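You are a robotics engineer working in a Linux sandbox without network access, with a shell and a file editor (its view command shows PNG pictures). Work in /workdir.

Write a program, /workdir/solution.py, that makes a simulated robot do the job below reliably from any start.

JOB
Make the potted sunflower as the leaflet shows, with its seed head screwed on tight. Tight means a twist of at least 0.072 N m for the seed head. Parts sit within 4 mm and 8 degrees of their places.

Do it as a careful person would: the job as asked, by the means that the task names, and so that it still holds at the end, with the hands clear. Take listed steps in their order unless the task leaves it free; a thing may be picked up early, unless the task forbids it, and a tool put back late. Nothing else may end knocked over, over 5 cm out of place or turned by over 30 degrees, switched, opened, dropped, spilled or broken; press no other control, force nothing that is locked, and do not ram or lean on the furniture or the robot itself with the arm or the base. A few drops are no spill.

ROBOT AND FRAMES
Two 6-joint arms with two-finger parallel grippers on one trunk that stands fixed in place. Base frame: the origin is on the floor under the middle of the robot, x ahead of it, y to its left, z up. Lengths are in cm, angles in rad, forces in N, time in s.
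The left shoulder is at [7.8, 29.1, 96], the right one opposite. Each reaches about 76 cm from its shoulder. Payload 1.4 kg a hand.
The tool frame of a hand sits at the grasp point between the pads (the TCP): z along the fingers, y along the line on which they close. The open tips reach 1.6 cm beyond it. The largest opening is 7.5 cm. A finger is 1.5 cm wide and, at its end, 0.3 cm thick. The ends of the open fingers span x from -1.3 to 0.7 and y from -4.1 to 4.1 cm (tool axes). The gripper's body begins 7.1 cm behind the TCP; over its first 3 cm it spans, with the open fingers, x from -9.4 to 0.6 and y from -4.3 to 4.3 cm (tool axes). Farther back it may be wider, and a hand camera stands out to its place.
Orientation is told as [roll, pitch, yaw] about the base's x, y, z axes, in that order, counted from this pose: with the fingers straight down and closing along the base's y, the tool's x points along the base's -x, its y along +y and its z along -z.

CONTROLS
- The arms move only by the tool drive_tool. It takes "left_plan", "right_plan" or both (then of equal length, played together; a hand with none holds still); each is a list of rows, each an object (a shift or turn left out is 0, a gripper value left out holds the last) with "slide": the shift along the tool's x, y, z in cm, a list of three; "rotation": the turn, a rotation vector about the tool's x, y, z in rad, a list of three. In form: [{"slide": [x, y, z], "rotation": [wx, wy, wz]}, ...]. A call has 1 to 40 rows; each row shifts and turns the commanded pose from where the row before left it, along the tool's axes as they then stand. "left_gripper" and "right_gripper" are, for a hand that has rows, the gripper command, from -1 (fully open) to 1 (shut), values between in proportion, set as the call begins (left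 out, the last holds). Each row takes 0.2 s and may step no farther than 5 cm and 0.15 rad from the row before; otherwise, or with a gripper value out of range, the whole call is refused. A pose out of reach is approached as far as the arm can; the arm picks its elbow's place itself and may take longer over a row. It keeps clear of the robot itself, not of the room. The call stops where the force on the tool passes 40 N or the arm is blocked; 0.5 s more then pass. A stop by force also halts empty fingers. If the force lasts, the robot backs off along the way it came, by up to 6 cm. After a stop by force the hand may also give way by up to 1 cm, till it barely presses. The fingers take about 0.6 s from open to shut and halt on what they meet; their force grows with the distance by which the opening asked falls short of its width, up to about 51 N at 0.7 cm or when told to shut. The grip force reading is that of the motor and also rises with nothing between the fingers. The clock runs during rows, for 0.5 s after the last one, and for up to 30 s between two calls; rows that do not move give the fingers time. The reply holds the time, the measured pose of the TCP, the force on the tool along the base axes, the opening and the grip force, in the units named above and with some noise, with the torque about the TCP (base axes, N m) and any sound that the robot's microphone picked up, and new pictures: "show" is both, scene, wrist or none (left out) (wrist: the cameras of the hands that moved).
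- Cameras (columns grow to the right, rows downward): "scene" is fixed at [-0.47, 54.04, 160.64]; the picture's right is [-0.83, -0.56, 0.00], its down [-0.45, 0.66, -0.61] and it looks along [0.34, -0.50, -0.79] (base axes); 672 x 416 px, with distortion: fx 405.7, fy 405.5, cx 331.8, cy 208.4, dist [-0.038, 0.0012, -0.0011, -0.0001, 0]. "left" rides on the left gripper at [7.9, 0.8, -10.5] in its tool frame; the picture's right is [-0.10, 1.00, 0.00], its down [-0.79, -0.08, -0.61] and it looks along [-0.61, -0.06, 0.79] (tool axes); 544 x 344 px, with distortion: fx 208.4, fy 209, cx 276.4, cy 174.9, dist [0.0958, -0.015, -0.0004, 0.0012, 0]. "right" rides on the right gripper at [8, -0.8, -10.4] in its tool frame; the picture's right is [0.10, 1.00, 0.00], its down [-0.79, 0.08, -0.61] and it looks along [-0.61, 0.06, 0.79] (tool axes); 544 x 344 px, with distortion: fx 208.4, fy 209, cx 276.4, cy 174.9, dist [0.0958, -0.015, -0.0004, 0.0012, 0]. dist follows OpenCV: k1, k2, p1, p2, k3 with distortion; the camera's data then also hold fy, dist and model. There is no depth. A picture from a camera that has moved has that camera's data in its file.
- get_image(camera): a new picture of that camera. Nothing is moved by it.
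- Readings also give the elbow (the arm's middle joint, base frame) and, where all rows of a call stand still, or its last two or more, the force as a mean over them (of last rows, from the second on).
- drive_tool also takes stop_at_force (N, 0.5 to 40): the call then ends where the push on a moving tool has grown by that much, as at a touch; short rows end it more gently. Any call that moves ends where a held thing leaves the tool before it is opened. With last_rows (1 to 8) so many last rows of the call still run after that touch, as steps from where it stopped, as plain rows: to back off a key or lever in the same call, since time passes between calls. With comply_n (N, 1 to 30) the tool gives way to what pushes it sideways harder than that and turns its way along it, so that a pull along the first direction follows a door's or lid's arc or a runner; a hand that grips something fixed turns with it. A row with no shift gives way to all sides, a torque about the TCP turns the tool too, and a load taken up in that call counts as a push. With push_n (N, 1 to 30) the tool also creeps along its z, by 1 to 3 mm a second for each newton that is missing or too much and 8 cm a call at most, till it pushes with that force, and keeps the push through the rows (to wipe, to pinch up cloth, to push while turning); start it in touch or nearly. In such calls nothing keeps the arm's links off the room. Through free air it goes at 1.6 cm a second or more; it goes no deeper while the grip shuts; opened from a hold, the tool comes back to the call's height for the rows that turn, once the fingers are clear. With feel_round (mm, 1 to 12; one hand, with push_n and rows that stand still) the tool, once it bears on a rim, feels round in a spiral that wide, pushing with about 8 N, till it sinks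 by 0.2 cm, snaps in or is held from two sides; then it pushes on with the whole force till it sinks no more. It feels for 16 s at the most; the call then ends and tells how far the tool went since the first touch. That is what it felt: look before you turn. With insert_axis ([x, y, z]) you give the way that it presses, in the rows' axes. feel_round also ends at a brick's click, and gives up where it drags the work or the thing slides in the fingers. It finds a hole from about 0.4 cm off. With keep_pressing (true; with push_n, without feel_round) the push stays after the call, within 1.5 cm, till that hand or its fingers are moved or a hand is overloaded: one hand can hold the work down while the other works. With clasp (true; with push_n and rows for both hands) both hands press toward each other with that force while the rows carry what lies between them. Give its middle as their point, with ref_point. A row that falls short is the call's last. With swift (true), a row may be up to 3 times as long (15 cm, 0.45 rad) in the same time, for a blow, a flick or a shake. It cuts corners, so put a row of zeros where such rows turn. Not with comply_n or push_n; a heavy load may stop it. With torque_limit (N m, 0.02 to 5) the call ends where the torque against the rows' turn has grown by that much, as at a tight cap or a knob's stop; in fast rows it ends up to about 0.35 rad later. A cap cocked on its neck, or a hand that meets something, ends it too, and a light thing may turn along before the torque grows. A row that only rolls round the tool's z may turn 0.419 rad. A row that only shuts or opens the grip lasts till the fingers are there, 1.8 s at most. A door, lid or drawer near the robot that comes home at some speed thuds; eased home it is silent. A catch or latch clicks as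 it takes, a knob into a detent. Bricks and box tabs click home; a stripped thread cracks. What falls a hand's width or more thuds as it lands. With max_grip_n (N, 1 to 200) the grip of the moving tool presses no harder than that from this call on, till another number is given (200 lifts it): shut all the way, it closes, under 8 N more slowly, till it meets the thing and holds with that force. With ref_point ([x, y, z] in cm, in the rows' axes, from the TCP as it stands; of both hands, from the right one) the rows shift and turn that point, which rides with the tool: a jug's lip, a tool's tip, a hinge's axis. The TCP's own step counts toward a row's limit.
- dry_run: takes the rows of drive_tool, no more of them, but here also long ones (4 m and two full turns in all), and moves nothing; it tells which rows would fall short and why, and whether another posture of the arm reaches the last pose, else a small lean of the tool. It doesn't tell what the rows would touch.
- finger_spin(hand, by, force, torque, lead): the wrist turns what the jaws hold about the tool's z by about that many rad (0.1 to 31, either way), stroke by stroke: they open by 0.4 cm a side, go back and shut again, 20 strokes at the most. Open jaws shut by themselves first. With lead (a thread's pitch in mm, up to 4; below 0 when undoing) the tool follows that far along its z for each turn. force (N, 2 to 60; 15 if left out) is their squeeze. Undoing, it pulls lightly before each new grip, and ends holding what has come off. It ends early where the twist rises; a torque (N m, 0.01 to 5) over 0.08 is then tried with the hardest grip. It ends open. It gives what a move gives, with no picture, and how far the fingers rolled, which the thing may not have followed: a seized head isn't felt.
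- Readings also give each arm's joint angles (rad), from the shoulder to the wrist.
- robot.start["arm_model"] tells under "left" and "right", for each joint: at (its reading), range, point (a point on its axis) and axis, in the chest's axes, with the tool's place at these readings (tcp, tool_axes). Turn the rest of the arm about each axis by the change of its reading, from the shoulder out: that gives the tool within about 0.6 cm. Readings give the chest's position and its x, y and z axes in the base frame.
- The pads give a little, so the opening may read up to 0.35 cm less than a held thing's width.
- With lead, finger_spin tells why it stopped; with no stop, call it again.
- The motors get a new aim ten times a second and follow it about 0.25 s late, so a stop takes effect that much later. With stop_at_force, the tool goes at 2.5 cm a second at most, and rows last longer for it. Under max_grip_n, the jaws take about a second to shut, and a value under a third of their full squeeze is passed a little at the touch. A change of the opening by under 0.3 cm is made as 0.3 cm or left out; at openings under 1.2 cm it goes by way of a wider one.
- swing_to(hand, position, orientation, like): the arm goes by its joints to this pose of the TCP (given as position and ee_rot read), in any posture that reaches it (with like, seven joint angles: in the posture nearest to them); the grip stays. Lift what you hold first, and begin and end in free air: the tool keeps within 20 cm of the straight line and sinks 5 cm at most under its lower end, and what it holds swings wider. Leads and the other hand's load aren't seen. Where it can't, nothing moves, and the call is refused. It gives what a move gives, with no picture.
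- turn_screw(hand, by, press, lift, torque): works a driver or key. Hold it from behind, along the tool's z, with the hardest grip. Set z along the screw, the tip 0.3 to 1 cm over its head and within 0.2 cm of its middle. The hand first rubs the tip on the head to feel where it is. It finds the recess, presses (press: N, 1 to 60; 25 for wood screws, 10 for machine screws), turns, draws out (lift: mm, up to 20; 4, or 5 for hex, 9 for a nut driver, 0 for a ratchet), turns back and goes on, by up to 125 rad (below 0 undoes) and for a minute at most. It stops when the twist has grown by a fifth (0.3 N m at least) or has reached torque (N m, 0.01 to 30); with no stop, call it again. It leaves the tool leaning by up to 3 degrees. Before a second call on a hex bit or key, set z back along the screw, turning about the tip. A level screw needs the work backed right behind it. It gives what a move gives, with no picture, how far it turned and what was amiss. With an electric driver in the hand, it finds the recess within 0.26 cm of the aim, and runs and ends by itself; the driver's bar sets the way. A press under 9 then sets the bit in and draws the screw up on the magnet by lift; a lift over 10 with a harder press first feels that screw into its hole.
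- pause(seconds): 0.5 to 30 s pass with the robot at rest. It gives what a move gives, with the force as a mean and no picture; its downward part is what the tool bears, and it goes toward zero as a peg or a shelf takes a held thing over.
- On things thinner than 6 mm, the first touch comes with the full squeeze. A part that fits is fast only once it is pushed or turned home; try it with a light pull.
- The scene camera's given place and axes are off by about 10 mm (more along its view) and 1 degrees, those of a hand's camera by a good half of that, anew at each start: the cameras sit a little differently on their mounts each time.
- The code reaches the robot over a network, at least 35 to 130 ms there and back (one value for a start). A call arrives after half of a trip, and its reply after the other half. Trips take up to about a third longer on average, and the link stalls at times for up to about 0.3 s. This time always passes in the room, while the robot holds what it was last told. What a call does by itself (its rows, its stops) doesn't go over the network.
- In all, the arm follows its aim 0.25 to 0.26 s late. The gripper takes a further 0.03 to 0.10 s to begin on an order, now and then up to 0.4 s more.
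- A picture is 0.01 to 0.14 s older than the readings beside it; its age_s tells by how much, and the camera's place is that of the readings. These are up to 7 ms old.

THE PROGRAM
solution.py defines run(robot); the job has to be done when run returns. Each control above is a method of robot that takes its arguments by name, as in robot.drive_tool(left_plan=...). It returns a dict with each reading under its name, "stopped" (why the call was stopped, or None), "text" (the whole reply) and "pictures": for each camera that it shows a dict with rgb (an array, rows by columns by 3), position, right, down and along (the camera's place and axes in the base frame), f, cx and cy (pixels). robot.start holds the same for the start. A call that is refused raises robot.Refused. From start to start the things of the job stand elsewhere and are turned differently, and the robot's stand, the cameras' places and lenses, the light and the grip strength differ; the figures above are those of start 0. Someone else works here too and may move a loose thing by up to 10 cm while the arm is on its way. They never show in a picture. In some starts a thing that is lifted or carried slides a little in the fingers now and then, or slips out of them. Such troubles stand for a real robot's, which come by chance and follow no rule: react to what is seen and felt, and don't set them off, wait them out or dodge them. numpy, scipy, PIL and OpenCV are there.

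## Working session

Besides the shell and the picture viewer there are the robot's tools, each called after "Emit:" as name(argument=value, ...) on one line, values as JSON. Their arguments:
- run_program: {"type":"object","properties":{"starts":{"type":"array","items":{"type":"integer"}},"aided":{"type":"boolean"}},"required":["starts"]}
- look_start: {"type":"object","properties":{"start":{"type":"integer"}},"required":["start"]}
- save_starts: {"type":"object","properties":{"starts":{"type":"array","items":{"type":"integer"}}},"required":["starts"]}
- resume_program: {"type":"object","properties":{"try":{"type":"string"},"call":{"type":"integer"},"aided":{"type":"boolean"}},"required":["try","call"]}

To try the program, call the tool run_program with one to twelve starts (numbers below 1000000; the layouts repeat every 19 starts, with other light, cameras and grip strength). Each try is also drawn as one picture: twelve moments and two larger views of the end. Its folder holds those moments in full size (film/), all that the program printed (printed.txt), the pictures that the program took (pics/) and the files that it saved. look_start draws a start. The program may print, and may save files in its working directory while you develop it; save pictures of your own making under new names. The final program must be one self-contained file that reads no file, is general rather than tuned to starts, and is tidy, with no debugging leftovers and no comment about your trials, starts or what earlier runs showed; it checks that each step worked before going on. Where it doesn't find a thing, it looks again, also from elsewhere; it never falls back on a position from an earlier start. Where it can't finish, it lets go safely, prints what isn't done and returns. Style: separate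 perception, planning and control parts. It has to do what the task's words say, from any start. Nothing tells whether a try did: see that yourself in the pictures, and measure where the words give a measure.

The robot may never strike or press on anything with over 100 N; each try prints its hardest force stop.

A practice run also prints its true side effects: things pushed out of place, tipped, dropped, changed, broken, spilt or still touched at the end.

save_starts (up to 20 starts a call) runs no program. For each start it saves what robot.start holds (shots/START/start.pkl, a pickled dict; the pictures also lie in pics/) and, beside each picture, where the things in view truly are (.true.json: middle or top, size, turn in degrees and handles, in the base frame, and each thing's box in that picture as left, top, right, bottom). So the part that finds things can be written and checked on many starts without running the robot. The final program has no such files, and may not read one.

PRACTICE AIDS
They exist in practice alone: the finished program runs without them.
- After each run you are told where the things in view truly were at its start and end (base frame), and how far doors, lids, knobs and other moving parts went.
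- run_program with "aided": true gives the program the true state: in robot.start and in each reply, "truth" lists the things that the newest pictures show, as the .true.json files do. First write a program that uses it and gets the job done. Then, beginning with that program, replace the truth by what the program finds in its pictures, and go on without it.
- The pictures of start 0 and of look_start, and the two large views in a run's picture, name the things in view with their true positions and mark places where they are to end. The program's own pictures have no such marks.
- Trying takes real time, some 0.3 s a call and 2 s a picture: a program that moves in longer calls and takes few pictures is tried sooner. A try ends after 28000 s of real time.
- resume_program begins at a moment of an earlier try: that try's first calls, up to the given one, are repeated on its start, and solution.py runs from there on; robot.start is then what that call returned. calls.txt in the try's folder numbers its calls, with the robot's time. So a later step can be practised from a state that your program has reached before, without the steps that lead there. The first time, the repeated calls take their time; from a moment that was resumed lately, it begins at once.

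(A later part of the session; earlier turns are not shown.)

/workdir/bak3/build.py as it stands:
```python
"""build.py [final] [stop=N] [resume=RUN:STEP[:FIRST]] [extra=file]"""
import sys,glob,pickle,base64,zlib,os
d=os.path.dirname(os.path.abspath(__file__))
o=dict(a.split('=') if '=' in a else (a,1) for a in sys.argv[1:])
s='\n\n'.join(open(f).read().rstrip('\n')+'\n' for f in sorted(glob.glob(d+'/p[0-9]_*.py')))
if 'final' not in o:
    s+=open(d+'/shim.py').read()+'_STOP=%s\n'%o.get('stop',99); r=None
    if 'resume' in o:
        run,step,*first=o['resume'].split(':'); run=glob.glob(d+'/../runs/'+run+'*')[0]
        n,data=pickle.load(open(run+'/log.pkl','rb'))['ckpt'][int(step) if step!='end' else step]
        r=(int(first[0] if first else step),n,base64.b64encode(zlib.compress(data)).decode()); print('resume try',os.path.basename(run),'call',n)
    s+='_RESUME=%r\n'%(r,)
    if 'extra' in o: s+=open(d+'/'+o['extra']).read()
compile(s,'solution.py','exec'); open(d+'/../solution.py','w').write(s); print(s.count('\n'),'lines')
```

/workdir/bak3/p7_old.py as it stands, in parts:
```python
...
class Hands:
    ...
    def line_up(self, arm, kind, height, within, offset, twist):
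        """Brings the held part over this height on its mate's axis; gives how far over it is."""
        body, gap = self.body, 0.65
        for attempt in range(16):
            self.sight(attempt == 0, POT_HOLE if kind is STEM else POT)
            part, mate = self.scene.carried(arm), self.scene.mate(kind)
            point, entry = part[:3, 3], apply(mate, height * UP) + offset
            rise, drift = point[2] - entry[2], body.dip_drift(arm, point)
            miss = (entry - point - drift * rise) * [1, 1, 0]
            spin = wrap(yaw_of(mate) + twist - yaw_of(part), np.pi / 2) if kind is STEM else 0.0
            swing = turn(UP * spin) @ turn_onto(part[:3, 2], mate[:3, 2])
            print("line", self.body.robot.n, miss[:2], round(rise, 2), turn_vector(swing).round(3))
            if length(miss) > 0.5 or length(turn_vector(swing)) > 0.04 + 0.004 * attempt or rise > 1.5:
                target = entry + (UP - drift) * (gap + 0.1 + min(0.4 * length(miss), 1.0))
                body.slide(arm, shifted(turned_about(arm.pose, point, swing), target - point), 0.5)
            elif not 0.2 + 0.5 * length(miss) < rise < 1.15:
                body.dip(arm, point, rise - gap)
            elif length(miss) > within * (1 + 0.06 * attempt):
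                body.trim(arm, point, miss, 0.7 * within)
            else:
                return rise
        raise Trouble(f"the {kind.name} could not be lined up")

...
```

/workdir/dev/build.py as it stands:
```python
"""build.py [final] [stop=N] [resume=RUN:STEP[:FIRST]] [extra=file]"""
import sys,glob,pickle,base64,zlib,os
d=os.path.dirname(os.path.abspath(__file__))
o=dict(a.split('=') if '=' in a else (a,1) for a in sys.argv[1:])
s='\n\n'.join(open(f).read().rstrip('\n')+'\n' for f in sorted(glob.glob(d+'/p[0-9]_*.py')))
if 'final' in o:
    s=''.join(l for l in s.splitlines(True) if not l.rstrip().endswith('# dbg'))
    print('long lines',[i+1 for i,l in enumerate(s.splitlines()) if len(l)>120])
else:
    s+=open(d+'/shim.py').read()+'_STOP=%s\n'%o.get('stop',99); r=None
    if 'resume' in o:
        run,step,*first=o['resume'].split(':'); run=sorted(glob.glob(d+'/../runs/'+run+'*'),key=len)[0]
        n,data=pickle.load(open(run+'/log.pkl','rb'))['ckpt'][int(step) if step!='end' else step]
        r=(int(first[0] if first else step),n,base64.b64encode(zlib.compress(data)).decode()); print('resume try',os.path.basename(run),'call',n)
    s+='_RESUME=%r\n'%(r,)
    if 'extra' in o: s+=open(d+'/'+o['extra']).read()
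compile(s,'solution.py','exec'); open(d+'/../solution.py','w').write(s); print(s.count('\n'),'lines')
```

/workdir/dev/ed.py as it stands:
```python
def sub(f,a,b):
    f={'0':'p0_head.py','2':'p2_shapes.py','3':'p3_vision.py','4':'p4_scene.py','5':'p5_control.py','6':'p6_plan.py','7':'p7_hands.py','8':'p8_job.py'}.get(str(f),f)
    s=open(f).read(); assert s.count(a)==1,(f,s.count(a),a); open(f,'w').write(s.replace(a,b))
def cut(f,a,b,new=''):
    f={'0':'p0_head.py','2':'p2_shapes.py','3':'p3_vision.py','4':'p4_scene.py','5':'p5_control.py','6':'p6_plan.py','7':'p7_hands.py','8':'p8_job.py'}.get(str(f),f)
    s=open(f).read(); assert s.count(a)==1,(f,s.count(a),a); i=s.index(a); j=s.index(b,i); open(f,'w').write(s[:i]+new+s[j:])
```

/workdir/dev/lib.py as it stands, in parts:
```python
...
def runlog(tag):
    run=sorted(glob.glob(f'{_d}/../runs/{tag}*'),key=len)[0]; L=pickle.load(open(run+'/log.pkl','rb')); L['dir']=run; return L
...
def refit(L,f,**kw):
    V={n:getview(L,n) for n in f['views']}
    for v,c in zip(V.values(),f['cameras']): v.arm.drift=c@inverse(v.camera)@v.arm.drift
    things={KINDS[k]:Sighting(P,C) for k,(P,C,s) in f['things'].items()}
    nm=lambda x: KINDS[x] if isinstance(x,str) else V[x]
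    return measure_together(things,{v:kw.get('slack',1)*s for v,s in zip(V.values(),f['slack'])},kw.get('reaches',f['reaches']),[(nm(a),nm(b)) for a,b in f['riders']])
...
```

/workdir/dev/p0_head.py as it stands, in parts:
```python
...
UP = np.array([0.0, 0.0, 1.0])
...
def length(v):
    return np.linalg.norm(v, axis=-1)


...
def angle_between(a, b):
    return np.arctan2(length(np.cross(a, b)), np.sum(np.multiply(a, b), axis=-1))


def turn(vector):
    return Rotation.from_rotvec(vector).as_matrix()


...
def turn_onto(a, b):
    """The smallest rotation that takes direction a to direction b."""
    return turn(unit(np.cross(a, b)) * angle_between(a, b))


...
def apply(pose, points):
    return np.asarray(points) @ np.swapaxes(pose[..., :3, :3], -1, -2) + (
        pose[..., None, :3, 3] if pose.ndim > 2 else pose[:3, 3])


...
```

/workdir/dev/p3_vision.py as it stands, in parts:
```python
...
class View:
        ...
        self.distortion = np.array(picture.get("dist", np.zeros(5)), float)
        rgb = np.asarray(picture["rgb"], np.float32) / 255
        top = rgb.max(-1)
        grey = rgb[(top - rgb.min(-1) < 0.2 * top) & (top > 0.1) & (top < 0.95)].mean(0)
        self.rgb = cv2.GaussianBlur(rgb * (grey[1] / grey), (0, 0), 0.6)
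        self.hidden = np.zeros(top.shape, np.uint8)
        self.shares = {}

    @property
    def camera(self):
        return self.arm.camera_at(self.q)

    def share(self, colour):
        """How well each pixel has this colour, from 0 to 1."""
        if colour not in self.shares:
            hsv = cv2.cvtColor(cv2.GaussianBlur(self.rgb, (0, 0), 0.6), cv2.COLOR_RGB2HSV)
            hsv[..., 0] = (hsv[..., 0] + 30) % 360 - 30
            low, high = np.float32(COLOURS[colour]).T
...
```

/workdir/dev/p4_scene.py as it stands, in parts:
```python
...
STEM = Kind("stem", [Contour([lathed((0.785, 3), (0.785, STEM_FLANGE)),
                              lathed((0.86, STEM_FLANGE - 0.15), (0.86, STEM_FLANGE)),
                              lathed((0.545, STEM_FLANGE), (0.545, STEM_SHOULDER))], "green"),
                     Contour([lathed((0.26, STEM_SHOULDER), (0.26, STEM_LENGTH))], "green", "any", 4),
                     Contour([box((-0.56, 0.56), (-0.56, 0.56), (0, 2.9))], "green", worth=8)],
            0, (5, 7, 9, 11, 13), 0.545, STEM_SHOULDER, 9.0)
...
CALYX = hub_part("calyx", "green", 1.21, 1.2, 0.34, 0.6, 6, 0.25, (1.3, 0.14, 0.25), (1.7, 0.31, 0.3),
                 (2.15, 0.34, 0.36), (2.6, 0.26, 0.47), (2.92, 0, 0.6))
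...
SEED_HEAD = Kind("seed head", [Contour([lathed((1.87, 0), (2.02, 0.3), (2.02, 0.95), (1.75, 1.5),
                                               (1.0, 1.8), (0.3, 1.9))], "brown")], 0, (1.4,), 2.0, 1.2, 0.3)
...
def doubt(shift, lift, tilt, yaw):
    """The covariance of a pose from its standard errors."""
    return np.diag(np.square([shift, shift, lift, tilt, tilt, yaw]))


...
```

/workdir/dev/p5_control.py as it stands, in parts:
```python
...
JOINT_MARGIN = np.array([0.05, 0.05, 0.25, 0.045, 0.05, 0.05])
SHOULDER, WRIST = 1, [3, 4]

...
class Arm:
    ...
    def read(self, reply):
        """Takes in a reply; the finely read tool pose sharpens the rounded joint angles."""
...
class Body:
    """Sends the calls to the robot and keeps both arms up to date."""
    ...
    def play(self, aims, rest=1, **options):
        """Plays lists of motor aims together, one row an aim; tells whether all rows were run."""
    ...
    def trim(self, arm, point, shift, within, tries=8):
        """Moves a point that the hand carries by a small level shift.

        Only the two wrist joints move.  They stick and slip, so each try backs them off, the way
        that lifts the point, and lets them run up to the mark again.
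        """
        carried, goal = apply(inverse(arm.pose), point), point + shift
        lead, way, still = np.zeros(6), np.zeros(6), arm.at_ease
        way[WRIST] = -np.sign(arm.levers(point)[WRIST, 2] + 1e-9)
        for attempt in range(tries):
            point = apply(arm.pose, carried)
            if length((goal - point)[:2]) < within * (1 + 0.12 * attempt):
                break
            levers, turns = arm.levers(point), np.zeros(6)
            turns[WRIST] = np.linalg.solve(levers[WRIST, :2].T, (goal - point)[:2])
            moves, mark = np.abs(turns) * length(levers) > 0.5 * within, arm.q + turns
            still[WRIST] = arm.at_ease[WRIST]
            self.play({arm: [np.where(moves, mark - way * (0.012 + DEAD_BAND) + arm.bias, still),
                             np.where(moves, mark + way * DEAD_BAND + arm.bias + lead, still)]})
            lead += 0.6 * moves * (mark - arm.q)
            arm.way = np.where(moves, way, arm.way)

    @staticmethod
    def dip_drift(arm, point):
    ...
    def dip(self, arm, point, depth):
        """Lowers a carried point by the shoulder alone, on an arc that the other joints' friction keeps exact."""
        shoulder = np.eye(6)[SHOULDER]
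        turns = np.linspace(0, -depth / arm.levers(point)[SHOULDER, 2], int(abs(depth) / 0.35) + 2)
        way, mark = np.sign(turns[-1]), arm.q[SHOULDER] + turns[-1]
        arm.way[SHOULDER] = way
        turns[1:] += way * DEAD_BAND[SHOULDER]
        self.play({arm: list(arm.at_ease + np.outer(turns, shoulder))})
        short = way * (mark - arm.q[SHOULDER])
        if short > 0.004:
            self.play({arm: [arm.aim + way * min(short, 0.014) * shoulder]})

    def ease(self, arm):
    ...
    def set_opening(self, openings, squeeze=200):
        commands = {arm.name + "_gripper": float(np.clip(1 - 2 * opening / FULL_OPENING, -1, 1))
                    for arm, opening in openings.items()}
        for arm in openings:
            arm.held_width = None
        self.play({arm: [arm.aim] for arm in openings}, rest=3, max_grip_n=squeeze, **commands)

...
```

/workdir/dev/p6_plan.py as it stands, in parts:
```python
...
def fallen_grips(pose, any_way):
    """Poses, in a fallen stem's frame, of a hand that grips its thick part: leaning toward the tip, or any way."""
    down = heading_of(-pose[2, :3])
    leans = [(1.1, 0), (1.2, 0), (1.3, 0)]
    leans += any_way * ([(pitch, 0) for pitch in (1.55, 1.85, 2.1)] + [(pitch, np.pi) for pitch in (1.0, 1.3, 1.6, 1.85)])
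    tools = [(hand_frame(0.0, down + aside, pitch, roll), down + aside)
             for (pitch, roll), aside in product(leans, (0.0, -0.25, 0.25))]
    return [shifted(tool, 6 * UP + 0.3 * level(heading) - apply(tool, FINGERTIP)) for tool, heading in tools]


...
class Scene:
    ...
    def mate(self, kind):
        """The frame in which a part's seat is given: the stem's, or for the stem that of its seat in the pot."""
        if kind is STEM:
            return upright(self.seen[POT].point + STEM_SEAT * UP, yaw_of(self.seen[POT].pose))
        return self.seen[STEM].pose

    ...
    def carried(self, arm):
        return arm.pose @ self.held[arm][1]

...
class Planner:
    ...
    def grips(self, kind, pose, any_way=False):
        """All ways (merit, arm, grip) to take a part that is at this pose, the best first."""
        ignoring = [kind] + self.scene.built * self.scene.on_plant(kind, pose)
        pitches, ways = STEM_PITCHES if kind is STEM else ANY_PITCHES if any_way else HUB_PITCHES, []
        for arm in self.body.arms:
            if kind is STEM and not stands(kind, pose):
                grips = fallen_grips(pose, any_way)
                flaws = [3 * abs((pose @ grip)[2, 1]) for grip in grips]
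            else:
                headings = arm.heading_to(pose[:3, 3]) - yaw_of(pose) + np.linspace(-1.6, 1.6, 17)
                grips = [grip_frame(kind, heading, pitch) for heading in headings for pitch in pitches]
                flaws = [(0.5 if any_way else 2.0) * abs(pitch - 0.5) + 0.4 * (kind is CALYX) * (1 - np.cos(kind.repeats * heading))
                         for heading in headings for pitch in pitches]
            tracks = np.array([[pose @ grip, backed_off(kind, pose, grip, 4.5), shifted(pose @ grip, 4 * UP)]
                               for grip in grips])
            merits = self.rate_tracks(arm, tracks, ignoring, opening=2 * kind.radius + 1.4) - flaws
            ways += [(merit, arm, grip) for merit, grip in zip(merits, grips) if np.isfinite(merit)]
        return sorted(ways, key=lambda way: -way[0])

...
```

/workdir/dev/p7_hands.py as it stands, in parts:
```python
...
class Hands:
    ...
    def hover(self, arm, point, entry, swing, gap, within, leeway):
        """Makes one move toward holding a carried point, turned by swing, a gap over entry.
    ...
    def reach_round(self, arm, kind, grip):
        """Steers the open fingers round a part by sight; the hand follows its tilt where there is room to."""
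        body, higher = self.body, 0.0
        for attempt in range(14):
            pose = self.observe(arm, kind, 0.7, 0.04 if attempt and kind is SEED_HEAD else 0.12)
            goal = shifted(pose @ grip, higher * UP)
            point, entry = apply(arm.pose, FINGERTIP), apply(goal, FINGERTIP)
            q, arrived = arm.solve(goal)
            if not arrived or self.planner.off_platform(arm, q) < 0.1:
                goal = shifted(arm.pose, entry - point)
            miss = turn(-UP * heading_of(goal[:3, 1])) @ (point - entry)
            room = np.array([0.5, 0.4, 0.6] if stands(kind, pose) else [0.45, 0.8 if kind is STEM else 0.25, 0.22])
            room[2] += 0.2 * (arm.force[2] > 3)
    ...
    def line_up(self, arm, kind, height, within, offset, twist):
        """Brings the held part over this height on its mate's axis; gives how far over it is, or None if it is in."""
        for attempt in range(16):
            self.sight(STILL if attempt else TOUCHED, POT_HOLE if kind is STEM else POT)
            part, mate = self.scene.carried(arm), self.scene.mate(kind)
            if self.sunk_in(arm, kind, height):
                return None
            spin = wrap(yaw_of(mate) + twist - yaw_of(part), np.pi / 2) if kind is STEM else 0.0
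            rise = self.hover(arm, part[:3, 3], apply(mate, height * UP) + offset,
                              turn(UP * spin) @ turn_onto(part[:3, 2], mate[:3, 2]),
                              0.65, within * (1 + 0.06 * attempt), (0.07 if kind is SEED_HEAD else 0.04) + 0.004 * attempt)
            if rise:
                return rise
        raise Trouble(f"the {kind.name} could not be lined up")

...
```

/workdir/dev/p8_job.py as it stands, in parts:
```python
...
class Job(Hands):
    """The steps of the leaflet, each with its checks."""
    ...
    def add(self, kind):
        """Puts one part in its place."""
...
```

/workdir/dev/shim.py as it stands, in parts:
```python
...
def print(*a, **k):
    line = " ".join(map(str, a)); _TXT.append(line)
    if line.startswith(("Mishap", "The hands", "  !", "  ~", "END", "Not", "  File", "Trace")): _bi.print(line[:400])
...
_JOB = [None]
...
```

```bash
cd /workdir/dev; cat > /tmp/j.py <<'E'
exec(open('/workdir/dev/lib.py').read())
import sys
L=runlog(sys.argv[1]); a,b,arm=int(sys.argv[2]),int(sys.argv[3]),sys.argv[4]
for c in L['calls']:
    r=c['reply']
    if a<=c['n']<=b and c['name']!='get_image': print(c['n'],c['rows'],r['clock'],r[arm+'_position'],np.array(r[arm+'_joint angles'])[[0,1,3,4,5,6]],'F',r[arm+'_ft_force'])
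E
python3 /tmp/j.py 032_start54 232 316 left
```

```text
232 12 360.9 [34.94, 33.7, 82.87] [-0.276  0.087  2.416  0.239  1.344  0.14 ] F [-0.9, -0.1, -1.4]
233 29 367.6 [37.33, -3.53, 104.09] [ 0.808  0.586  0.827  1.299  1.529 -0.052] F [-2.2, 2.6, -2.1]
234 27 373.8 [37.33, -3.57, 104.12] [ 0.81   0.586  0.824  1.299  1.529 -0.052] F [-2.2, 1.2, -2.2]
237 4 376.0 [37.85, -3.04, 104.15] [ 0.798  0.585  0.827  1.297  1.536 -0.065] F [0.6, -1.4, 1.6]
240 6 378.5 [37.98, -3.27, 102.75] [ 0.801  0.618  0.826  1.3    1.541 -0.066] F [-0.3, 0.1, 0.5]
243 3 380.3 [37.62, -3.12, 102.68] [ 0.803  0.618  0.824  1.314  1.539 -0.066] F [-0.6, 1.0, -1.5]
244 3 381.5 [37.6, -3.04, 102.68] [ 0.803  0.618  0.826  1.316  1.541 -0.066] F [-0.3, 0.1, -0.5]
245 3 382.7 [37.64, -3.07, 102.66] [ 0.805  0.618  0.826  1.312  1.543 -0.066] F [-0.7, 0.2, -0.1]
246 3 384.0 [37.66, -3.08, 102.66] [ 0.805  0.618  0.826  1.312  1.543 -0.066] F [-0.1, 0.9, -0.5]
247 3 385.2 [37.71, -3.16, 102.47] [ 0.805  0.616  0.836  1.302  1.543 -0.066] F [1.1, -1.8, 0.9]
248 3 386.4 [37.83, -3.27, 102.51] [ 0.805  0.616  0.836  1.295  1.543 -0.066] F [1.0, -1.4, 0.6]
249 3 387.7 [37.83, -3.27, 102.51] [ 0.803  0.618  0.834  1.297  1.541 -0.066] F [1.1, -0.9, -0.3]
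250 3 388.9 [37.82, -3.28, 102.51] [ 0.803  0.616  0.836  1.297  1.541 -0.066] F [1.2, -0.3, 0.3]
253 4 390.9 [37.79, -3.27, 102.55] [ 0.805  0.614  0.838  1.295  1.541 -0.066] F [2.0, -1.1, 1.1]
254 2 391.9 [37.79, -3.28, 102.56] [ 0.805  0.616  0.836  1.297  1.543 -0.066] F [0.9, -1.3, -1.4]
257 4 394.0 [37.78, -3.28, 102.56] [ 0.805  0.616  0.836  1.297  1.543 -0.066] F [1.3, -0.3, 0.3]
258 2 395.0 [37.78, -3.27, 102.56] [ 0.805  0.614  0.836  1.297  1.541 -0.066] F [1.6, -1.4, 0.3]
261 3 396.8 [37.65, -3.2, 102.49] [ 0.805  0.618  0.834  1.304  1.541 -0.066] F [-0.5, 0.8, -0.8]
262 3 398.0 [37.67, -3.18, 102.48] [ 0.805  0.616  0.836  1.304  1.543 -0.066] F [0.2, -0.2, -1.1]
263 3 399.3 [37.61, -3.18, 102.42] [ 0.806  0.616  0.84   1.302  1.543 -0.066] F [1.6, -1.1, 1.4]
264 3 400.5 [37.76, -3.28, 102.19] [ 0.806  0.616  0.848  1.29   1.545 -0.066] F [-0.3, 1.8, -0.6]
265 3 401.7 [37.85, -3.34, 102.18] [ 0.805  0.616  0.85   1.285  1.545 -0.066] F [-0.2, -0.7, -0.5]
266 3 402.9 [37.8, -3.37, 102.18] [ 0.806  0.616  0.852  1.283  1.545 -0.066] F [1.2, -0.9, 0.4]
269 5 405.1 [37.82, -3.34, 102.23] [ 0.806  0.614  0.852  1.283  1.546 -0.066] F [1.3, -0.1, -0.5]
270 2 406.1 [37.79, -3.29, 102.63] [ 0.806  0.604  0.852  1.283  1.546 -0.066] F [1.0, -1.5, 0.2]
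273 3 407.9 [37.76, -3.32, 102.54] [ 0.806  0.606  0.853  1.283  1.545 -0.066] F [0.4, -0.1, 0.5]
276 3 409.8 [37.64, -3.25, 102.28] [ 0.806  0.606  0.862  1.283  1.545 -0.066] F [0.3, 0.5, 1.1]
277 3 411.0 [37.66, -3.28, 102.28] [ 0.806  0.606  0.862  1.281  1.545 -0.066] F [0.9, -0.6, -0.6]
278 3 412.2 [37.64, -3.29, 102.26] [ 0.808  0.606  0.864  1.279  1.545 -0.066] F [1.1, -1.8, 1.3]
279 3 413.5 [37.66, -3.28, 102.25] [ 0.808  0.606  0.864  1.279  1.546 -0.066] F [0.2, -0.6, 0.0]
280 3 414.7 [37.64, -3.29, 102.25] [ 0.808  0.607  0.862  1.281  1.545 -0.066] F [-0.8, 1.2, -0.8]
281 3 415.9 [37.67, -3.32, 102.26] [ 0.808  0.606  0.864  1.278  1.545 -0.066] F [1.0, -0.4, 0.9]
282 3 417.1 [37.7, -3.44, 102.28] [ 0.808  0.606  0.864  1.274  1.541 -0.066] F [1.4, -0.6, 0.9]
285 4 419.1 [37.68, -3.39, 102.27] [ 0.808  0.604  0.869  1.272  1.543 -0.066] F [2.1, -1.3, 1.9]
286 2 420.2 [37.61, -3.46, 102.29] [ 0.81   0.604  0.867  1.272  1.543 -0.066] F [1.7, -0.6, 0.5]
289 4 422.2 [37.57, -3.48, 102.29] [ 0.812  0.602  0.869  1.272  1.543 -0.066] F [1.3, -1.3, 1.5]
290 2 423.2 [37.54, -3.44, 102.53] [ 0.812  0.597  0.869  1.272  1.543 -0.066] F [2.1, -1.7, 0.2]
293 4 425.2 [37.44, -3.35, 102.45] [ 0.812  0.593  0.876  1.272  1.543 -0.066] F [2.2, -2.3, 1.5]
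294 2 426.2 [37.44, -3.35, 102.46] [ 0.812  0.595  0.876  1.272  1.543 -0.066] F [1.3, -1.9, 0.6]
297 4 428.3 [37.43, -3.34, 102.46] [ 0.812  0.593  0.876  1.272  1.543 -0.066] F [1.9, -2.1, 1.7]
298 2 429.3 [37.38, -3.31, 102.94] [ 0.812  0.583  0.878  1.272  1.543 -0.066] F [2.1, -2.1, 0.8]
301 3 431.2 [37.44, -3.13, 102.66] [ 0.812  0.583  0.885  1.272  1.555 -0.066] F [1.4, -1.0, 0.5]
302 3 432.4 [37.52, -3.22, 102.68] [ 0.813  0.585  0.883  1.267  1.555 -0.066] F [-0.7, 1.2, -0.7]
303 3 433.6 [37.53, -3.21, 102.68] [ 0.813  0.585  0.883  1.267  1.557 -0.066] F [0.0, -0.2, -0.2]
304 3 434.9 [37.62, -3.18, 102.7] [ 0.813  0.585  0.885  1.265  1.562 -0.066] F [0.5, -1.0, 0.9]
305 3 436.1 [37.68, -3.29, 102.72] [ 0.813  0.583  0.885  1.258  1.56  -0.066] F [0.0, -1.7, 0.4]
308 3 437.9 [37.62, -3.24, 102.61] [ 0.813  0.585  0.888  1.26   1.559 -0.066] F [0.5, -0.4, 0.7]
309 3 439.1 [37.6, -3.25, 102.57] [ 0.813  0.585  0.89   1.258  1.559 -0.066] F [0.8, -0.5, 1.0]
310 3 440.3 [37.64, -3.27, 102.45] [ 0.813  0.583  0.895  1.255  1.562 -0.066] F [0.5, -0.6, 1.1]
311 3 441.6 [37.68, -3.34, 102.45] [ 0.813  0.583  0.895  1.251  1.56  -0.066] F [0.0, -0.7, 0.1]
314 4 443.6 [37.62, -3.23, 102.34] [ 0.813  0.581  0.904  1.25   1.562 -0.066] F [2.3, -2.4, 1.5]
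315 2 444.6 [37.61, -3.24, 102.35] [ 0.813  0.581  0.902  1.25   1.562 -0.066] F [1.3, -0.7, 0.9]
316 6 446.5 [37.64, -3.27, 103.9] [ 0.813  0.642  0.735  1.37   1.562 -0.066] F [-2.3, 3.3, -3.2]
```

```bash
cd /workdir/dev; cat > /tmp/hd2.py <<'E'
exec(open('/workdir/dev/lib.py').read())
runs=[os.path.basename(d) for d in sorted(glob.glob('/workdir/runs/0[23]*')) if os.path.basename(d)[:3] in ('028','029','030','031','032')]
for tag in runs:
    L=runlog(tag); VV={v['n']:v for v in L['views']}; last=-99
    for f in L['fits']:
        if list(f['things'])!=['SEED_HEAD'] or len(f['views'])!=1: continue
        first=f['at']-last>15; last=f['at']
        if not first: continue
        v=VV[f['views'][-1]]; t=v['truth'].get('seed head')
        P,C,s=f['things']['SEED_HEAD']; out=[]
        for tl in (0.02,0.04,0.12):
            g=dict(f,things={'SEED_HEAD':(P,doubt(0.7,0.42,tl,0.1),0)})
            h=refit(L,g)[0][SEED_HEAD]; out.append('%.2f/%.2f/%.2f'%(h.tilt,angle_between(h.axis,P[:3,2]),h.support))
        print(tag,f['at'],'true %.2f'%np.radians(t['tilt']) if t else None,'guess %.2f'%angle_between(P[:3,2],UP),*out)
E
python3 /tmp/hd2.py
```

```text
028_start12 307 true 0.42 guess 0.18 0.17/0.04/0.63 0.16/0.10/0.90 0.24/0.23/0.97
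028_start12 338 true 0.42 guess 0.32 0.30/0.07/0.74 0.27/0.11/0.86 0.26/0.25/0.97
028_start12 365 true 0.42 guess 0.28 0.29/0.05/0.82 0.30/0.07/0.85 0.34/0.13/0.88
028_start12 397 true 0.42 guess 0.24 0.23/0.04/0.72 0.20/0.08/0.78 0.23/0.23/0.90
028_start12 426 true 0.42 guess 0.36 0.34/0.06/0.67 0.31/0.11/0.80 0.28/0.25/0.94
028_start12 454 true 0.42 guess 0.30 0.29/0.06/0.90 0.29/0.09/0.91 0.32/0.15/0.97
028_start17 453 true 0.00 guess 0.34 0.32/0.04/0.62 0.27/0.07/0.76 0.11/0.23/0.90
028_start17 524 true 0.00 guess 0.03 0.03/0.01/0.93 0.04/0.01/0.93 0.06/0.04/0.90
028_start18 389 true 0.00 guess 0.10 0.09/0.01/0.97 0.07/0.04/0.98 0.05/0.06/0.98
028_start8 370 true 0.00 guess 0.42 0.42/0.00/0.00 0.42/0.00/0.00 0.42/0.00/0.00
028_start8 392 true 0.00 guess 0.40 0.40/0.01/0.62 0.29/0.11/0.49 0.03/0.37/0.97
029_start31 401 true 0.42 guess 0.43 0.41/0.02/0.73 0.38/0.04/0.80 0.33/0.10/0.76
029_start31 429 true 0.42 guess 0.57 0.55/0.05/0.72 0.50/0.08/0.83 0.45/0.15/0.86
029_start31 461 true 0.42 guess 0.42 0.42/0.01/0.70 0.42/0.01/0.74 0.33/0.10/0.67
029_start31 496 true 0.42 guess 0.50 0.49/0.06/0.72 0.48/0.08/0.69 0.46/0.12/0.73
029_start34 323 true 0.00 guess 0.00 0.01/0.01/0.87 0.03/0.03/0.92 0.08/0.08/0.92
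029_start5 309 true 0.26 guess 0.26 0.26/0.01/0.78 0.28/0.05/0.70 0.36/0.12/0.72
029_start5 355 true 0.00 guess 0.00 0.00/0.00/0.83 0.02/0.02/0.82 0.07/0.07/0.86
029_start7 350 true 0.33 guess 0.34 0.34/0.06/0.63 0.33/0.08/0.62 0.33/0.11/0.67
030_start20 357 true 0.37 guess 0.36 0.36/0.02/0.69 0.35/0.02/0.69 0.33/0.04/0.69
030_start4 378 true 0.28 guess 0.29 0.29/0.01/0.97 0.29/0.01/0.97 0.30/0.01/0.97
030_start5 322 true 0.26 guess 0.26 0.26/0.01/0.85 0.26/0.01/0.88 0.26/0.01/0.87
030_start7 262 true 0.33 guess 0.33 0.33/0.05/0.66 0.32/0.06/0.68 0.32/0.09/0.64
031_start41 405 true 0.00 guess 0.00 0.00/0.00/0.89 0.01/0.01/0.90 0.03/0.03/0.87
031_start44 555 true 0.00 guess 0.00 0.00/0.00/0.00 0.00/0.00/0.00 0.00/0.00/0.00
031_start44 601 true 0.00 guess 0.00 0.01/0.01/0.72 0.02/0.02/0.70 0.05/0.05/0.72
031_start47 273 true 0.00 guess 0.00 0.00/0.00/0.63 0.00/0.00/0.63 0.01/0.01/0.64
031_start47 320 true 0.00 guess 0.06 0.06/0.00/0.62 0.06/0.01/0.62 0.04/0.03/0.61
031_start48 339 true 0.00 guess 0.00 0.00/0.00/0.95 0.01/0.01/0.95 0.04/0.04/0.93
031_start49 275 true 0.00 guess 0.00 0.01/0.01/0.87 0.04/0.04/0.90 0.08/0.08/0.92
032_start38 325 true 0.00 guess 0.00 0.02/0.02/0.83 0.05/0.05/0.90 0.13/0.13/0.91
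032_start38 383 true 0.00 guess 0.04 0.03/0.01/0.91 0.04/0.04/0.87 0.05/0.06/0.87
032_start47 313 true 0.00 guess 0.00 0.00/0.00/0.75 0.01/0.01/0.75 0.02/0.02/0.75
032_start49 279 true 0.00 guess 0.00 0.01/0.01/0.86 0.04/0.04/0.86 0.07/0.07/0.89
032_start51 326 true 0.00 guess 0.00 0.01/0.01/0.94 0.02/0.02/0.95 0.02/0.02/0.94
032_start52 272 true 0.00 guess 0.00 0.01/0.01/0.87 0.01/0.01/0.87 0.02/0.02/0.87
032_start54 428 true 0.00 guess 0.00 0.01/0.01/0.94 0.02/0.02/0.95 0.04/0.04/0.95
```

```bash
cd /workdir/dev; mkdir -p bak5; cp p*.py shim.py bak5/; cat > /tmp/e.py <<'E'
import sys; sys.path.insert(0,'/workdir/dev')
from ed import *
sub(5,'SHOULDER, WRIST = 1, [3, 4]','BASE, SHOULDER, ELBOW, WRIST = 0, 1, 2, [3, 4]')
sub(5,'''    @property
    def bears(self):''','''    def learn_creep(self, joints):
        """Joints that were left at ease keep that aim even if they have crept, so that they creep no farther."""
        if not self.bears:
            self.bias[joints] = np.clip(self.aim - self.q, -0.03, 0.03)[joints]

    @property
    def bears(self):''')
sub(5,'''            arm.way = np.where(moves, way, arm.way)
''','''            arm.way = np.where(moves, way, arm.way)
            arm.learn_creep([BASE, SHOULDER, ELBOW])
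''')
sub(5,'''        short = way * (mark - arm.q[SHOULDER])
        if short > 0.004:
            self.play({arm: [arm.aim + way * min(short, 0.014) * shoulder]})
''','''        for _ in range(1 if depth > 0 else 3):
            short = way * (mark - arm.q[SHOULDER])
            if short > 0.004:
                self.play({arm: [arm.aim + way * min(short, 0.014) * shoulder]})
        if depth < 0:
            arm.learn_creep([ELBOW])
''')
sub(7,'0.04 if attempt and kind is SEED_HEAD else 0.12','0.04 if kind is SEED_HEAD else 0.12')
sub(7,'''            rise = self.hover(arm, part[:3, 3], apply(mate, height * UP) + offset,
                              turn(UP * spin) @ turn_onto(part[:3, 2], mate[:3, 2]),
                              0.65, within * (1 + 0.06 * attempt), (0.07 if kind is SEED_HEAD else 0.04) + 0.004 * attempt)
''','''            swing = turn(UP * spin) @ turn_onto(part[:3, 2], mate[:3, 2])
            leeway = (0.07 if kind is SEED_HEAD else 0.04) + 0.004 * attempt
            rise = self.hover(arm, part[:3, 3], apply(mate, height * UP) + offset, swing, 0.65,
                              within * (1 + 0.06 * attempt), leeway)
''')
sub(6,'''    leans += any_way * ([(pitch, 0) for pitch in (1.55, 1.85, 2.1)] + [(pitch, np.pi) for pitch in (1.0, 1.3, 1.6, 1.85)])
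''','''    if any_way:
        leans += [(pitch, 0) for pitch in (1.55, 1.85, 2.1)] + [(pitch, np.pi) for pitch in (1.0, 1.3, 1.6, 1.85)]
''')
sub(6,'''                flaws = [(0.5 if any_way else 2.0) * abs(pitch - 0.5) + 0.4 * (kind is CALYX) * (1 - np.cos(kind.repeats * heading))
                         for heading in headings for pitch in pitches]
''','''                flaws = [(0.5 if any_way else 2.0) * abs(pitch - 0.5)
                         + 0.4 * (kind is CALYX) * (1 - np.cos(kind.repeats * heading))
                         for heading in headings for pitch in pitches]
''')
E
python3 /tmp/e.py; python3 build.py final; cat x5.py; cat ../runs/024_start5/calls.txt | sed -n 30,45p | cut -c1-200
```

```text
long lines []
2090 lines
def _tr(job,tag):
    T=job.body.robot.truth; h=T['seed head']; 
    print('   T',tag,job.body.robot.n,h['centre'],h['foot_top_z'],'yaw',h['yaw'],'tilt',h.get('tilt'),{k:v for k,v in h.items() if k not in ('name','centre','yaw','tilt','foot_top_z','size','box','call','box_px')},
      'stem',T['sunflower stem']['yaw'],T['sunflower stem'].get('tilt'),T['sunflower stem']['foot_top_z'][0],'pot',T['plaster-filled flower pot']['yaw'],'small',T['small petal ring']['yaw'],'leaf',T['leaf pair']['yaw'])
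def _extra(job):
    b=job.body; sc=job.scene; pl=job.planner
    arm=next(iter(sc.held)); o=b.other(arm); sc.held.clear()
    sc.seen[SEED_HEAD]=Sighting(sc.seen[STEM].pose@upright(18.65*UP),doubt(.1,.1,.02,.1)); sc.built.append(SEED_HEAD)
    b.set_opening({arm:5.6})
    job.sight(); print(apply(inverse(sc.seen[STEM].pose),sc.seen[SEED_HEAD].point),[round(sc.seen[k].support,2) for k in sc.built])
    centre=sc.seen[SEED_HEAD].point.copy()
    grip=shifted(grip_frame(SEED_HEAD,0.0,0.5),-0.35*UP)
    yaws=pl.sweep(arm,grip,upright(centre))
    def stroke(a,z,dz=0.0,step=0.1,**o):
        ys=np.linspace(a,z,int(abs(a-z)/step)+2)[1:]
        b.drive({arm:arm.joints_for(np.array([upright(centre+dz*UP,k)@grip for k in ys]))},rest=3,**o)
    b.slide(arm,upright(centre,yaws[0])@grip,0.5)
    for k,sq in enumerate((3,3,5,8)):
        b.set_opening({arm:0.0},sq)
        Y=np.linspace(yaws[0],yaws[-1],5)
        for a,z in zip(Y,Y[1:]):
            stroke(a,z,-0.1,free=False); b.look(o); T=b.robot.truth
            print(sq,'M',arm.moment,'F',arm.force,arm.opening,'head',T['seed head']['yaw'],T['seed head']['centre'][2],'stem',T['sunflower stem']['yaw'],'pot',T['plaster-filled flower pot']['yaw'],'rings',T['small petal ring']['yaw'],T['large petal ring']['yaw'],T['calyx']['yaw'])
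        b.ease(arm); b.set_opening({arm:5.6})
        stroke(yaws[-1],yaws[0],0.0)
30 78.2 s drive_tool
31 80.7 s drive_tool
32 84.5 s drive_tool
33 84.8 s get_image
34 86.9 s drive_tool
35 87.0 s get_image
36 88.6 s drive_tool
37 88.7 s get_image
38 91.6 s drive_tool
39 91.7 s get_image
40 94.8 s drive_tool
41 99.8 s drive_tool
42 103.5 s drive_tool
43 109.3 s drive_tool
44 114.5 s drive_tool
45 114.6 s get_image
```

```bash
cd /workdir/dev; cat > x_drop.py <<'E'
_rng=[None]; _dropped=set()
_travel=Body.travel; _present=Job.present; _NOW=[None]
def _present2(self,arm,kind):
    if _rng[0] is None: _rng[0]=np.random.default_rng(int(1e4*abs(self.body.robot.start['right_position'][1]+self.body.robot.start['left_position'][0]))+_SEED)
    if kind not in _dropped:
        _dropped.add(kind)
        if _rng[0].random()<_PD.get(kind,0.5): _NOW[0]=(arm,kind,_rng[0].uniform(0.05,0.95))
    return _present(self,arm,kind)
Job.present=_present2
def _travel2(self,routes,speed=3.0):
    if _NOW[0] and _NOW[0][0] in routes:
        arm,kind,f=_NOW[0]; _NOW[0]=None
        c=np.array([arm.q,*routes[arm]]); s=np.r_[0,np.cumsum(length(np.diff(c,axis=0))+1e-9)]
        mid=np.array([np.interp(f*s[-1],s,j) for j in c.T]); k=int(np.searchsorted(s,f*s[-1]))
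        _travel(self,{arm:[*c[1:k],mid]})
        print('  ! TEST DROP',kind.name,self.robot.n,round(f,2),_JOB[0].scene.carried(arm)[:3,3])
        w=arm.held_width; self.set_opening({arm:min(arm.opening+2,7.5)}); self.set_opening({arm:0.0},25); arm.held_width=w
        return _travel(self,{arm:list(c[k:])})
    return _travel(self,routes,speed)
Body.travel=_travel2
_SEED=0; _PD={STEM:0.5}
E
python3 build.py extra=x_drop.py
```

```text
2219 lines
```

Emit:
run_program(starts=[57,60,62,63], aided=true)

```text
start 57: the program ran to its end; ended at 732 s after 364 calls; force stops 0; side effects: sun stem on the floor; sun leaves on the floor; sun calyx on the floor; picture: runs/033_start57/film.png
truly, at the start (base frame, cm): plaster-filled flower pot middle [53.8, 5.6, 79.4], turned 78.0 degrees; sunflower stem middle [49.2, -27.7, 85.6], turned -81.0 degrees; leaf pair middle [41.5, -31.4, 76.9], turned -75.0 degrees; calyx middle [46.3, 27.9, 76.4], turned -73.0 degrees; large petal ring middle [33.9, 37.7, 76.6], turned 8.0 degrees; small petal ring middle [42.6, -14.9, 76.6], turned 26.0 degrees; seed head middle [33.6, 19.9, 76.7], turned 76.0 degrees; petal board middle [40.9, 30.8, 75.7], turned -92.0 degrees; stem board middle [43.3, -19.5, 76.7], turned -81.0 degrees; glue gun plug middle [30.8, -50.0, 60.0], turned -90.0 degrees
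truly, at the end (base frame, cm): plaster-filled flower pot middle [36.0, 5.8, 79.4], turned 110.0 degrees; sunflower stem middle [41.8, 33.8, 1.4], turned -106.0 degrees; leaf pair middle [38.0, 34.5, 1.7], turned -99.0 degrees; large petal ring middle [37.2, 40.3, 76.6], turned 4.0 degrees; small petal ring middle [42.7, -14.8, 76.6], turned 28.0 degrees; seed head middle [33.5, 20.1, 76.7], turned 75.0 degrees; petal board middle [40.9, 31.0, 75.7], turned -92.0 degrees; stem board middle [43.3, -19.5, 76.7], turned -81.0 degrees; green floral tape roll middle [61.0, 44.5, 75.6], turned -90.0 degrees
  ! TEST DROP leaf pair 98 0.53 [ 42.17 -11.32  96.23]
  ~ 99 heard: thud
Mishap: a part slipped out of the right hand.
  ! TEST DROP calyx 189 0.69 [ 37.07   6.85 101.96]
  ~ 190 heard: thud
Mishap: a part slipped out of the left hand.
  ! TEST DROP large petal ring 261 0.67 [ 38.38  10.95 100.06]
  ~ 262 heard: thud
Mishap: a part slipped out of the left hand.
Mishap: the plant, or what is held, is not where it should be.
  ~ 301 heard: thud, thud, thud, thud
Mishap: the plant, or what is held, is not where it should be.
Mishap: the plant, or what is held, is not where it should be.
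Mishap: the plant, or what is held, is not where it should be.
Mishap: the plant, or what is held, is not where it should be.
END <run_path>.Trouble: it kept going wrong with the large petal ring ['olution.py", line 2186, in run', 'ion.py", line 2079, in persist']
END ['step 3 done: call 246 clock [436.4] cpu 7'] []

start 60: the program ran to its end; ended at 358 s after 132 calls; force stops 0; side effects: none; picture: runs/033_start60/film.png
truly, at the start (base frame, cm): plaster-filled flower pot middle [50.0, -3.7, 79.4], turned 121.0 degrees; sunflower stem middle [48.1, -41.5, 85.6], turned -100.0 degrees; leaf pair middle [38.6, -22.7, 76.9], turned -123.0 degrees; calyx middle [48.7, 16.0, 76.4], turned -82.0 degrees; large petal ring middle [35.3, 31.3, 76.6], turned -159.0 degrees; small petal ring middle [52.9, -28.2, 76.6], turned 168.0 degrees; seed head middle [35.2, 17.4, 76.7], turned 108.0 degrees; stem board middle [45.3, -31.8, 76.7], turned -100.0 degrees; petal board middle [43.1, 23.8, 75.7], turned -82.0 degrees; spare glue stick middle [57.5, 47.0, 75.3], turned -86.0 degrees; glue gun plug middle [30.8, -60.0, 60.0], turned -90.0 degrees
truly, at the end (base frame, cm): plaster-filled flower pot middle [40.9, 0.3, 79.4], turned 122.0 degrees; sunflower stem middle [33.4, -21.9, 76.3], turned -84.0 degrees; leaf pair middle [38.5, -22.6, 77.0], turned -125.0 degrees; calyx middle [48.7, 16.0, 76.4], turned -82.0 degrees; large petal ring middle [35.3, 31.3, 76.6], turned -159.0 degrees; small petal ring middle [52.9, -28.2, 76.6], turned 168.0 degrees; seed head middle [35.2, 17.4, 76.7], turned 108.0 degrees; petal board middle [43.1, 23.8, 75.7], turned -82.0 degrees; stem board middle [45.3, -31.8, 76.7], turned -100.0 degrees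; spare glue stick middle [57.5, 47.0, 75.3], turned -86.0 degrees; green floral tape roll middle [61.0, 34.5, 75.6], turned -90.0 degrees
truly, parts that move: glue gun switch turns from -12 (shut) to 12 (open) degrees: 12 at the start, 12 to 12 on the way, 12 at the end
  ! TEST DROP stem 48 0.38 [ 46.09 -20.49  84.31]
  ~ 49 heard: thud
Mishap: a part slipped out of the right hand.
Mishap: neither hand can take the stem to its seat.
Mishap: neither hand can take the stem to its seat.
Mishap: neither hand can take the stem to its seat.
Mishap: neither hand can take the stem to its seat.
Mishap: neither hand can take the stem to its seat.
END <run_path>.Trouble: it kept going wrong with the stem ['olution.py", line 2186, in run', 'ion.py", line 2079, in persist']
END ['step 0 done: call 22 clock [28.9] cpu 10'] []

start 62: the program ran to its end; ended at 826 s after 520 calls; force stops 0; side effects: none; picture: runs/033_start62/film.png
truly, at the start (base frame, cm): plaster-filled flower pot middle [43.0, -4.0, 79.4], turned 20.0 degrees; sunflower stem middle [38.0, -39.6, 85.6], turned -83.0 degrees; leaf pair middle [30.0, -30.2, 76.9], turned 178.0 degrees; calyx middle [24.4, 19.4, 76.4], turned -32.0 degrees; large petal ring middle [37.3, 28.3, 76.7], turned 175.0 degrees; small petal ring middle [23.1, -21.0, 76.6], turned 107.0 degrees; seed head middle [26.1, 5.7, 76.4], turned -125.0 degrees; petal board middle [33.3, 20.5, 75.7], turned -90.0 degrees; stem board middle [32.4, -31.2, 76.7], turned -83.0 degrees; sunflower leaflet middle [63.6, -4.9, 87.0], turned -86.0 degrees; green floral tape roll middle [51.0, 34.5, 75.6], turned -90.0 degrees
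truly, at the end (base frame, cm): plaster-filled flower pot middle [39.6, -2.0, 79.4], turned 20.0 degrees; sunflower stem middle [39.6, -2.0, 90.4], turned 17.0 degrees; leaf pair middle [39.5, -2.0, 90.2], turned -105.0 degrees; calyx middle [39.6, -2.1, 95.7], turned -70.0 degrees; large petal ring middle [39.5, -2.1, 97.1], turned 149.0 degrees; small petal ring middle [39.5, -2.1, 98.6], turned -123.0 degrees; seed head middle [39.6, -2.0, 100.2], turned -180.0 degrees; stem board middle [32.4, -31.2, 76.7], turned -83.0 degrees; petal board middle [33.3, 20.5, 75.7], turned -90.0 degrees; green floral tape roll middle [51.0, 34.5, 75.6], turned -90.0 degrees; spare glue stick middle [47.5, 47.0, 75.3], turned -86.0 degrees; pliers middle [54.8, 44.8, 75.8], turned -80.0 degrees
END ['step 8 done: call 520 clock [826.1] cpu 0'] ['tight 10 [0.05 0.18] 0.03 0.05642748413569976']

start 63: the program ran to its end; ended at 555 s after 228 calls; force stops 0; side effects: none; picture: runs/033_start63/film.png
truly, at the start (base frame, cm): plaster-filled flower pot middle [47.5, 1.5, 79.4], turned -90.0 degrees; sunflower stem middle [49.2, -29.8, 85.6], turned -81.0 degrees; leaf pair middle [38.4, -34.3, 76.9], turned 58.0 degrees; calyx middle [41.9, 17.8, 76.4], turned 16.0 degrees; large petal ring middle [36.9, 39.6, 76.7], turned 144.0 degrees; small petal ring middle [43.1, -10.6, 76.6], turned 174.0 degrees; seed head middle [32.4, 2.9, 75.9], turned -114.0 degrees; petal board middle [39.7, 30.9, 75.7], turned -90.0 degrees; stem board middle [43.3, -21.6, 76.7], turned -81.0 degrees; glue gun plug middle [25.8, -55.0, 60.0], turned -90.0 degrees; green floral tape roll middle [56.0, 39.5, 75.6], turned -90.0 degrees
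truly, at the end (base frame, cm): plaster-filled flower pot middle [41.5, 6.8, 79.4], turned -93.0 degrees; sunflower stem middle [48.9, -23.2, 76.5], turned -91.0 degrees; leaf pair middle [38.4, -34.3, 76.9], turned 58.0 degrees; calyx middle [41.9, 17.8, 76.4], turned 16.0 degrees; large petal ring middle [36.9, 39.6, 76.7], turned 144.0 degrees; small petal ring middle [42.7, -17.1, 76.7], turned -95.0 degrees; seed head middle [32.4, 2.9, 75.9], turned -114.0 degrees; petal board middle [39.7, 30.9, 75.7], turned -90.0 degrees; stem board middle [43.3, -21.6, 76.7], turned -81.0 degrees; green floral tape roll middle [56.0, 39.5, 75.6], turned -90.0 degrees; spare glue stick middle [52.5, 52.0, 75.3], turned -86.0 degrees
  ! TEST DROP stem 39 0.48 [ 45.82 -13.76  83.92]
Mishap: a part slipped out of the right hand.
Mishap: a pose is out of the right arm's reach.
Mishap: the plant, or what is held, is not where it should be.
Mishap: the plant, or what is held, is not where it should be.
Mishap: the plant, or what is held, is not where it should be.
Mishap: the plant, or what is held, is not where it should be.
END <run_path>.Trouble: it kept going wrong with the stem ['olution.py", line 2186, in run', 'ion.py", line 2079, in persist']
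END ['step 0 done: call 22 clock [27.3] cpu 9'] []
```

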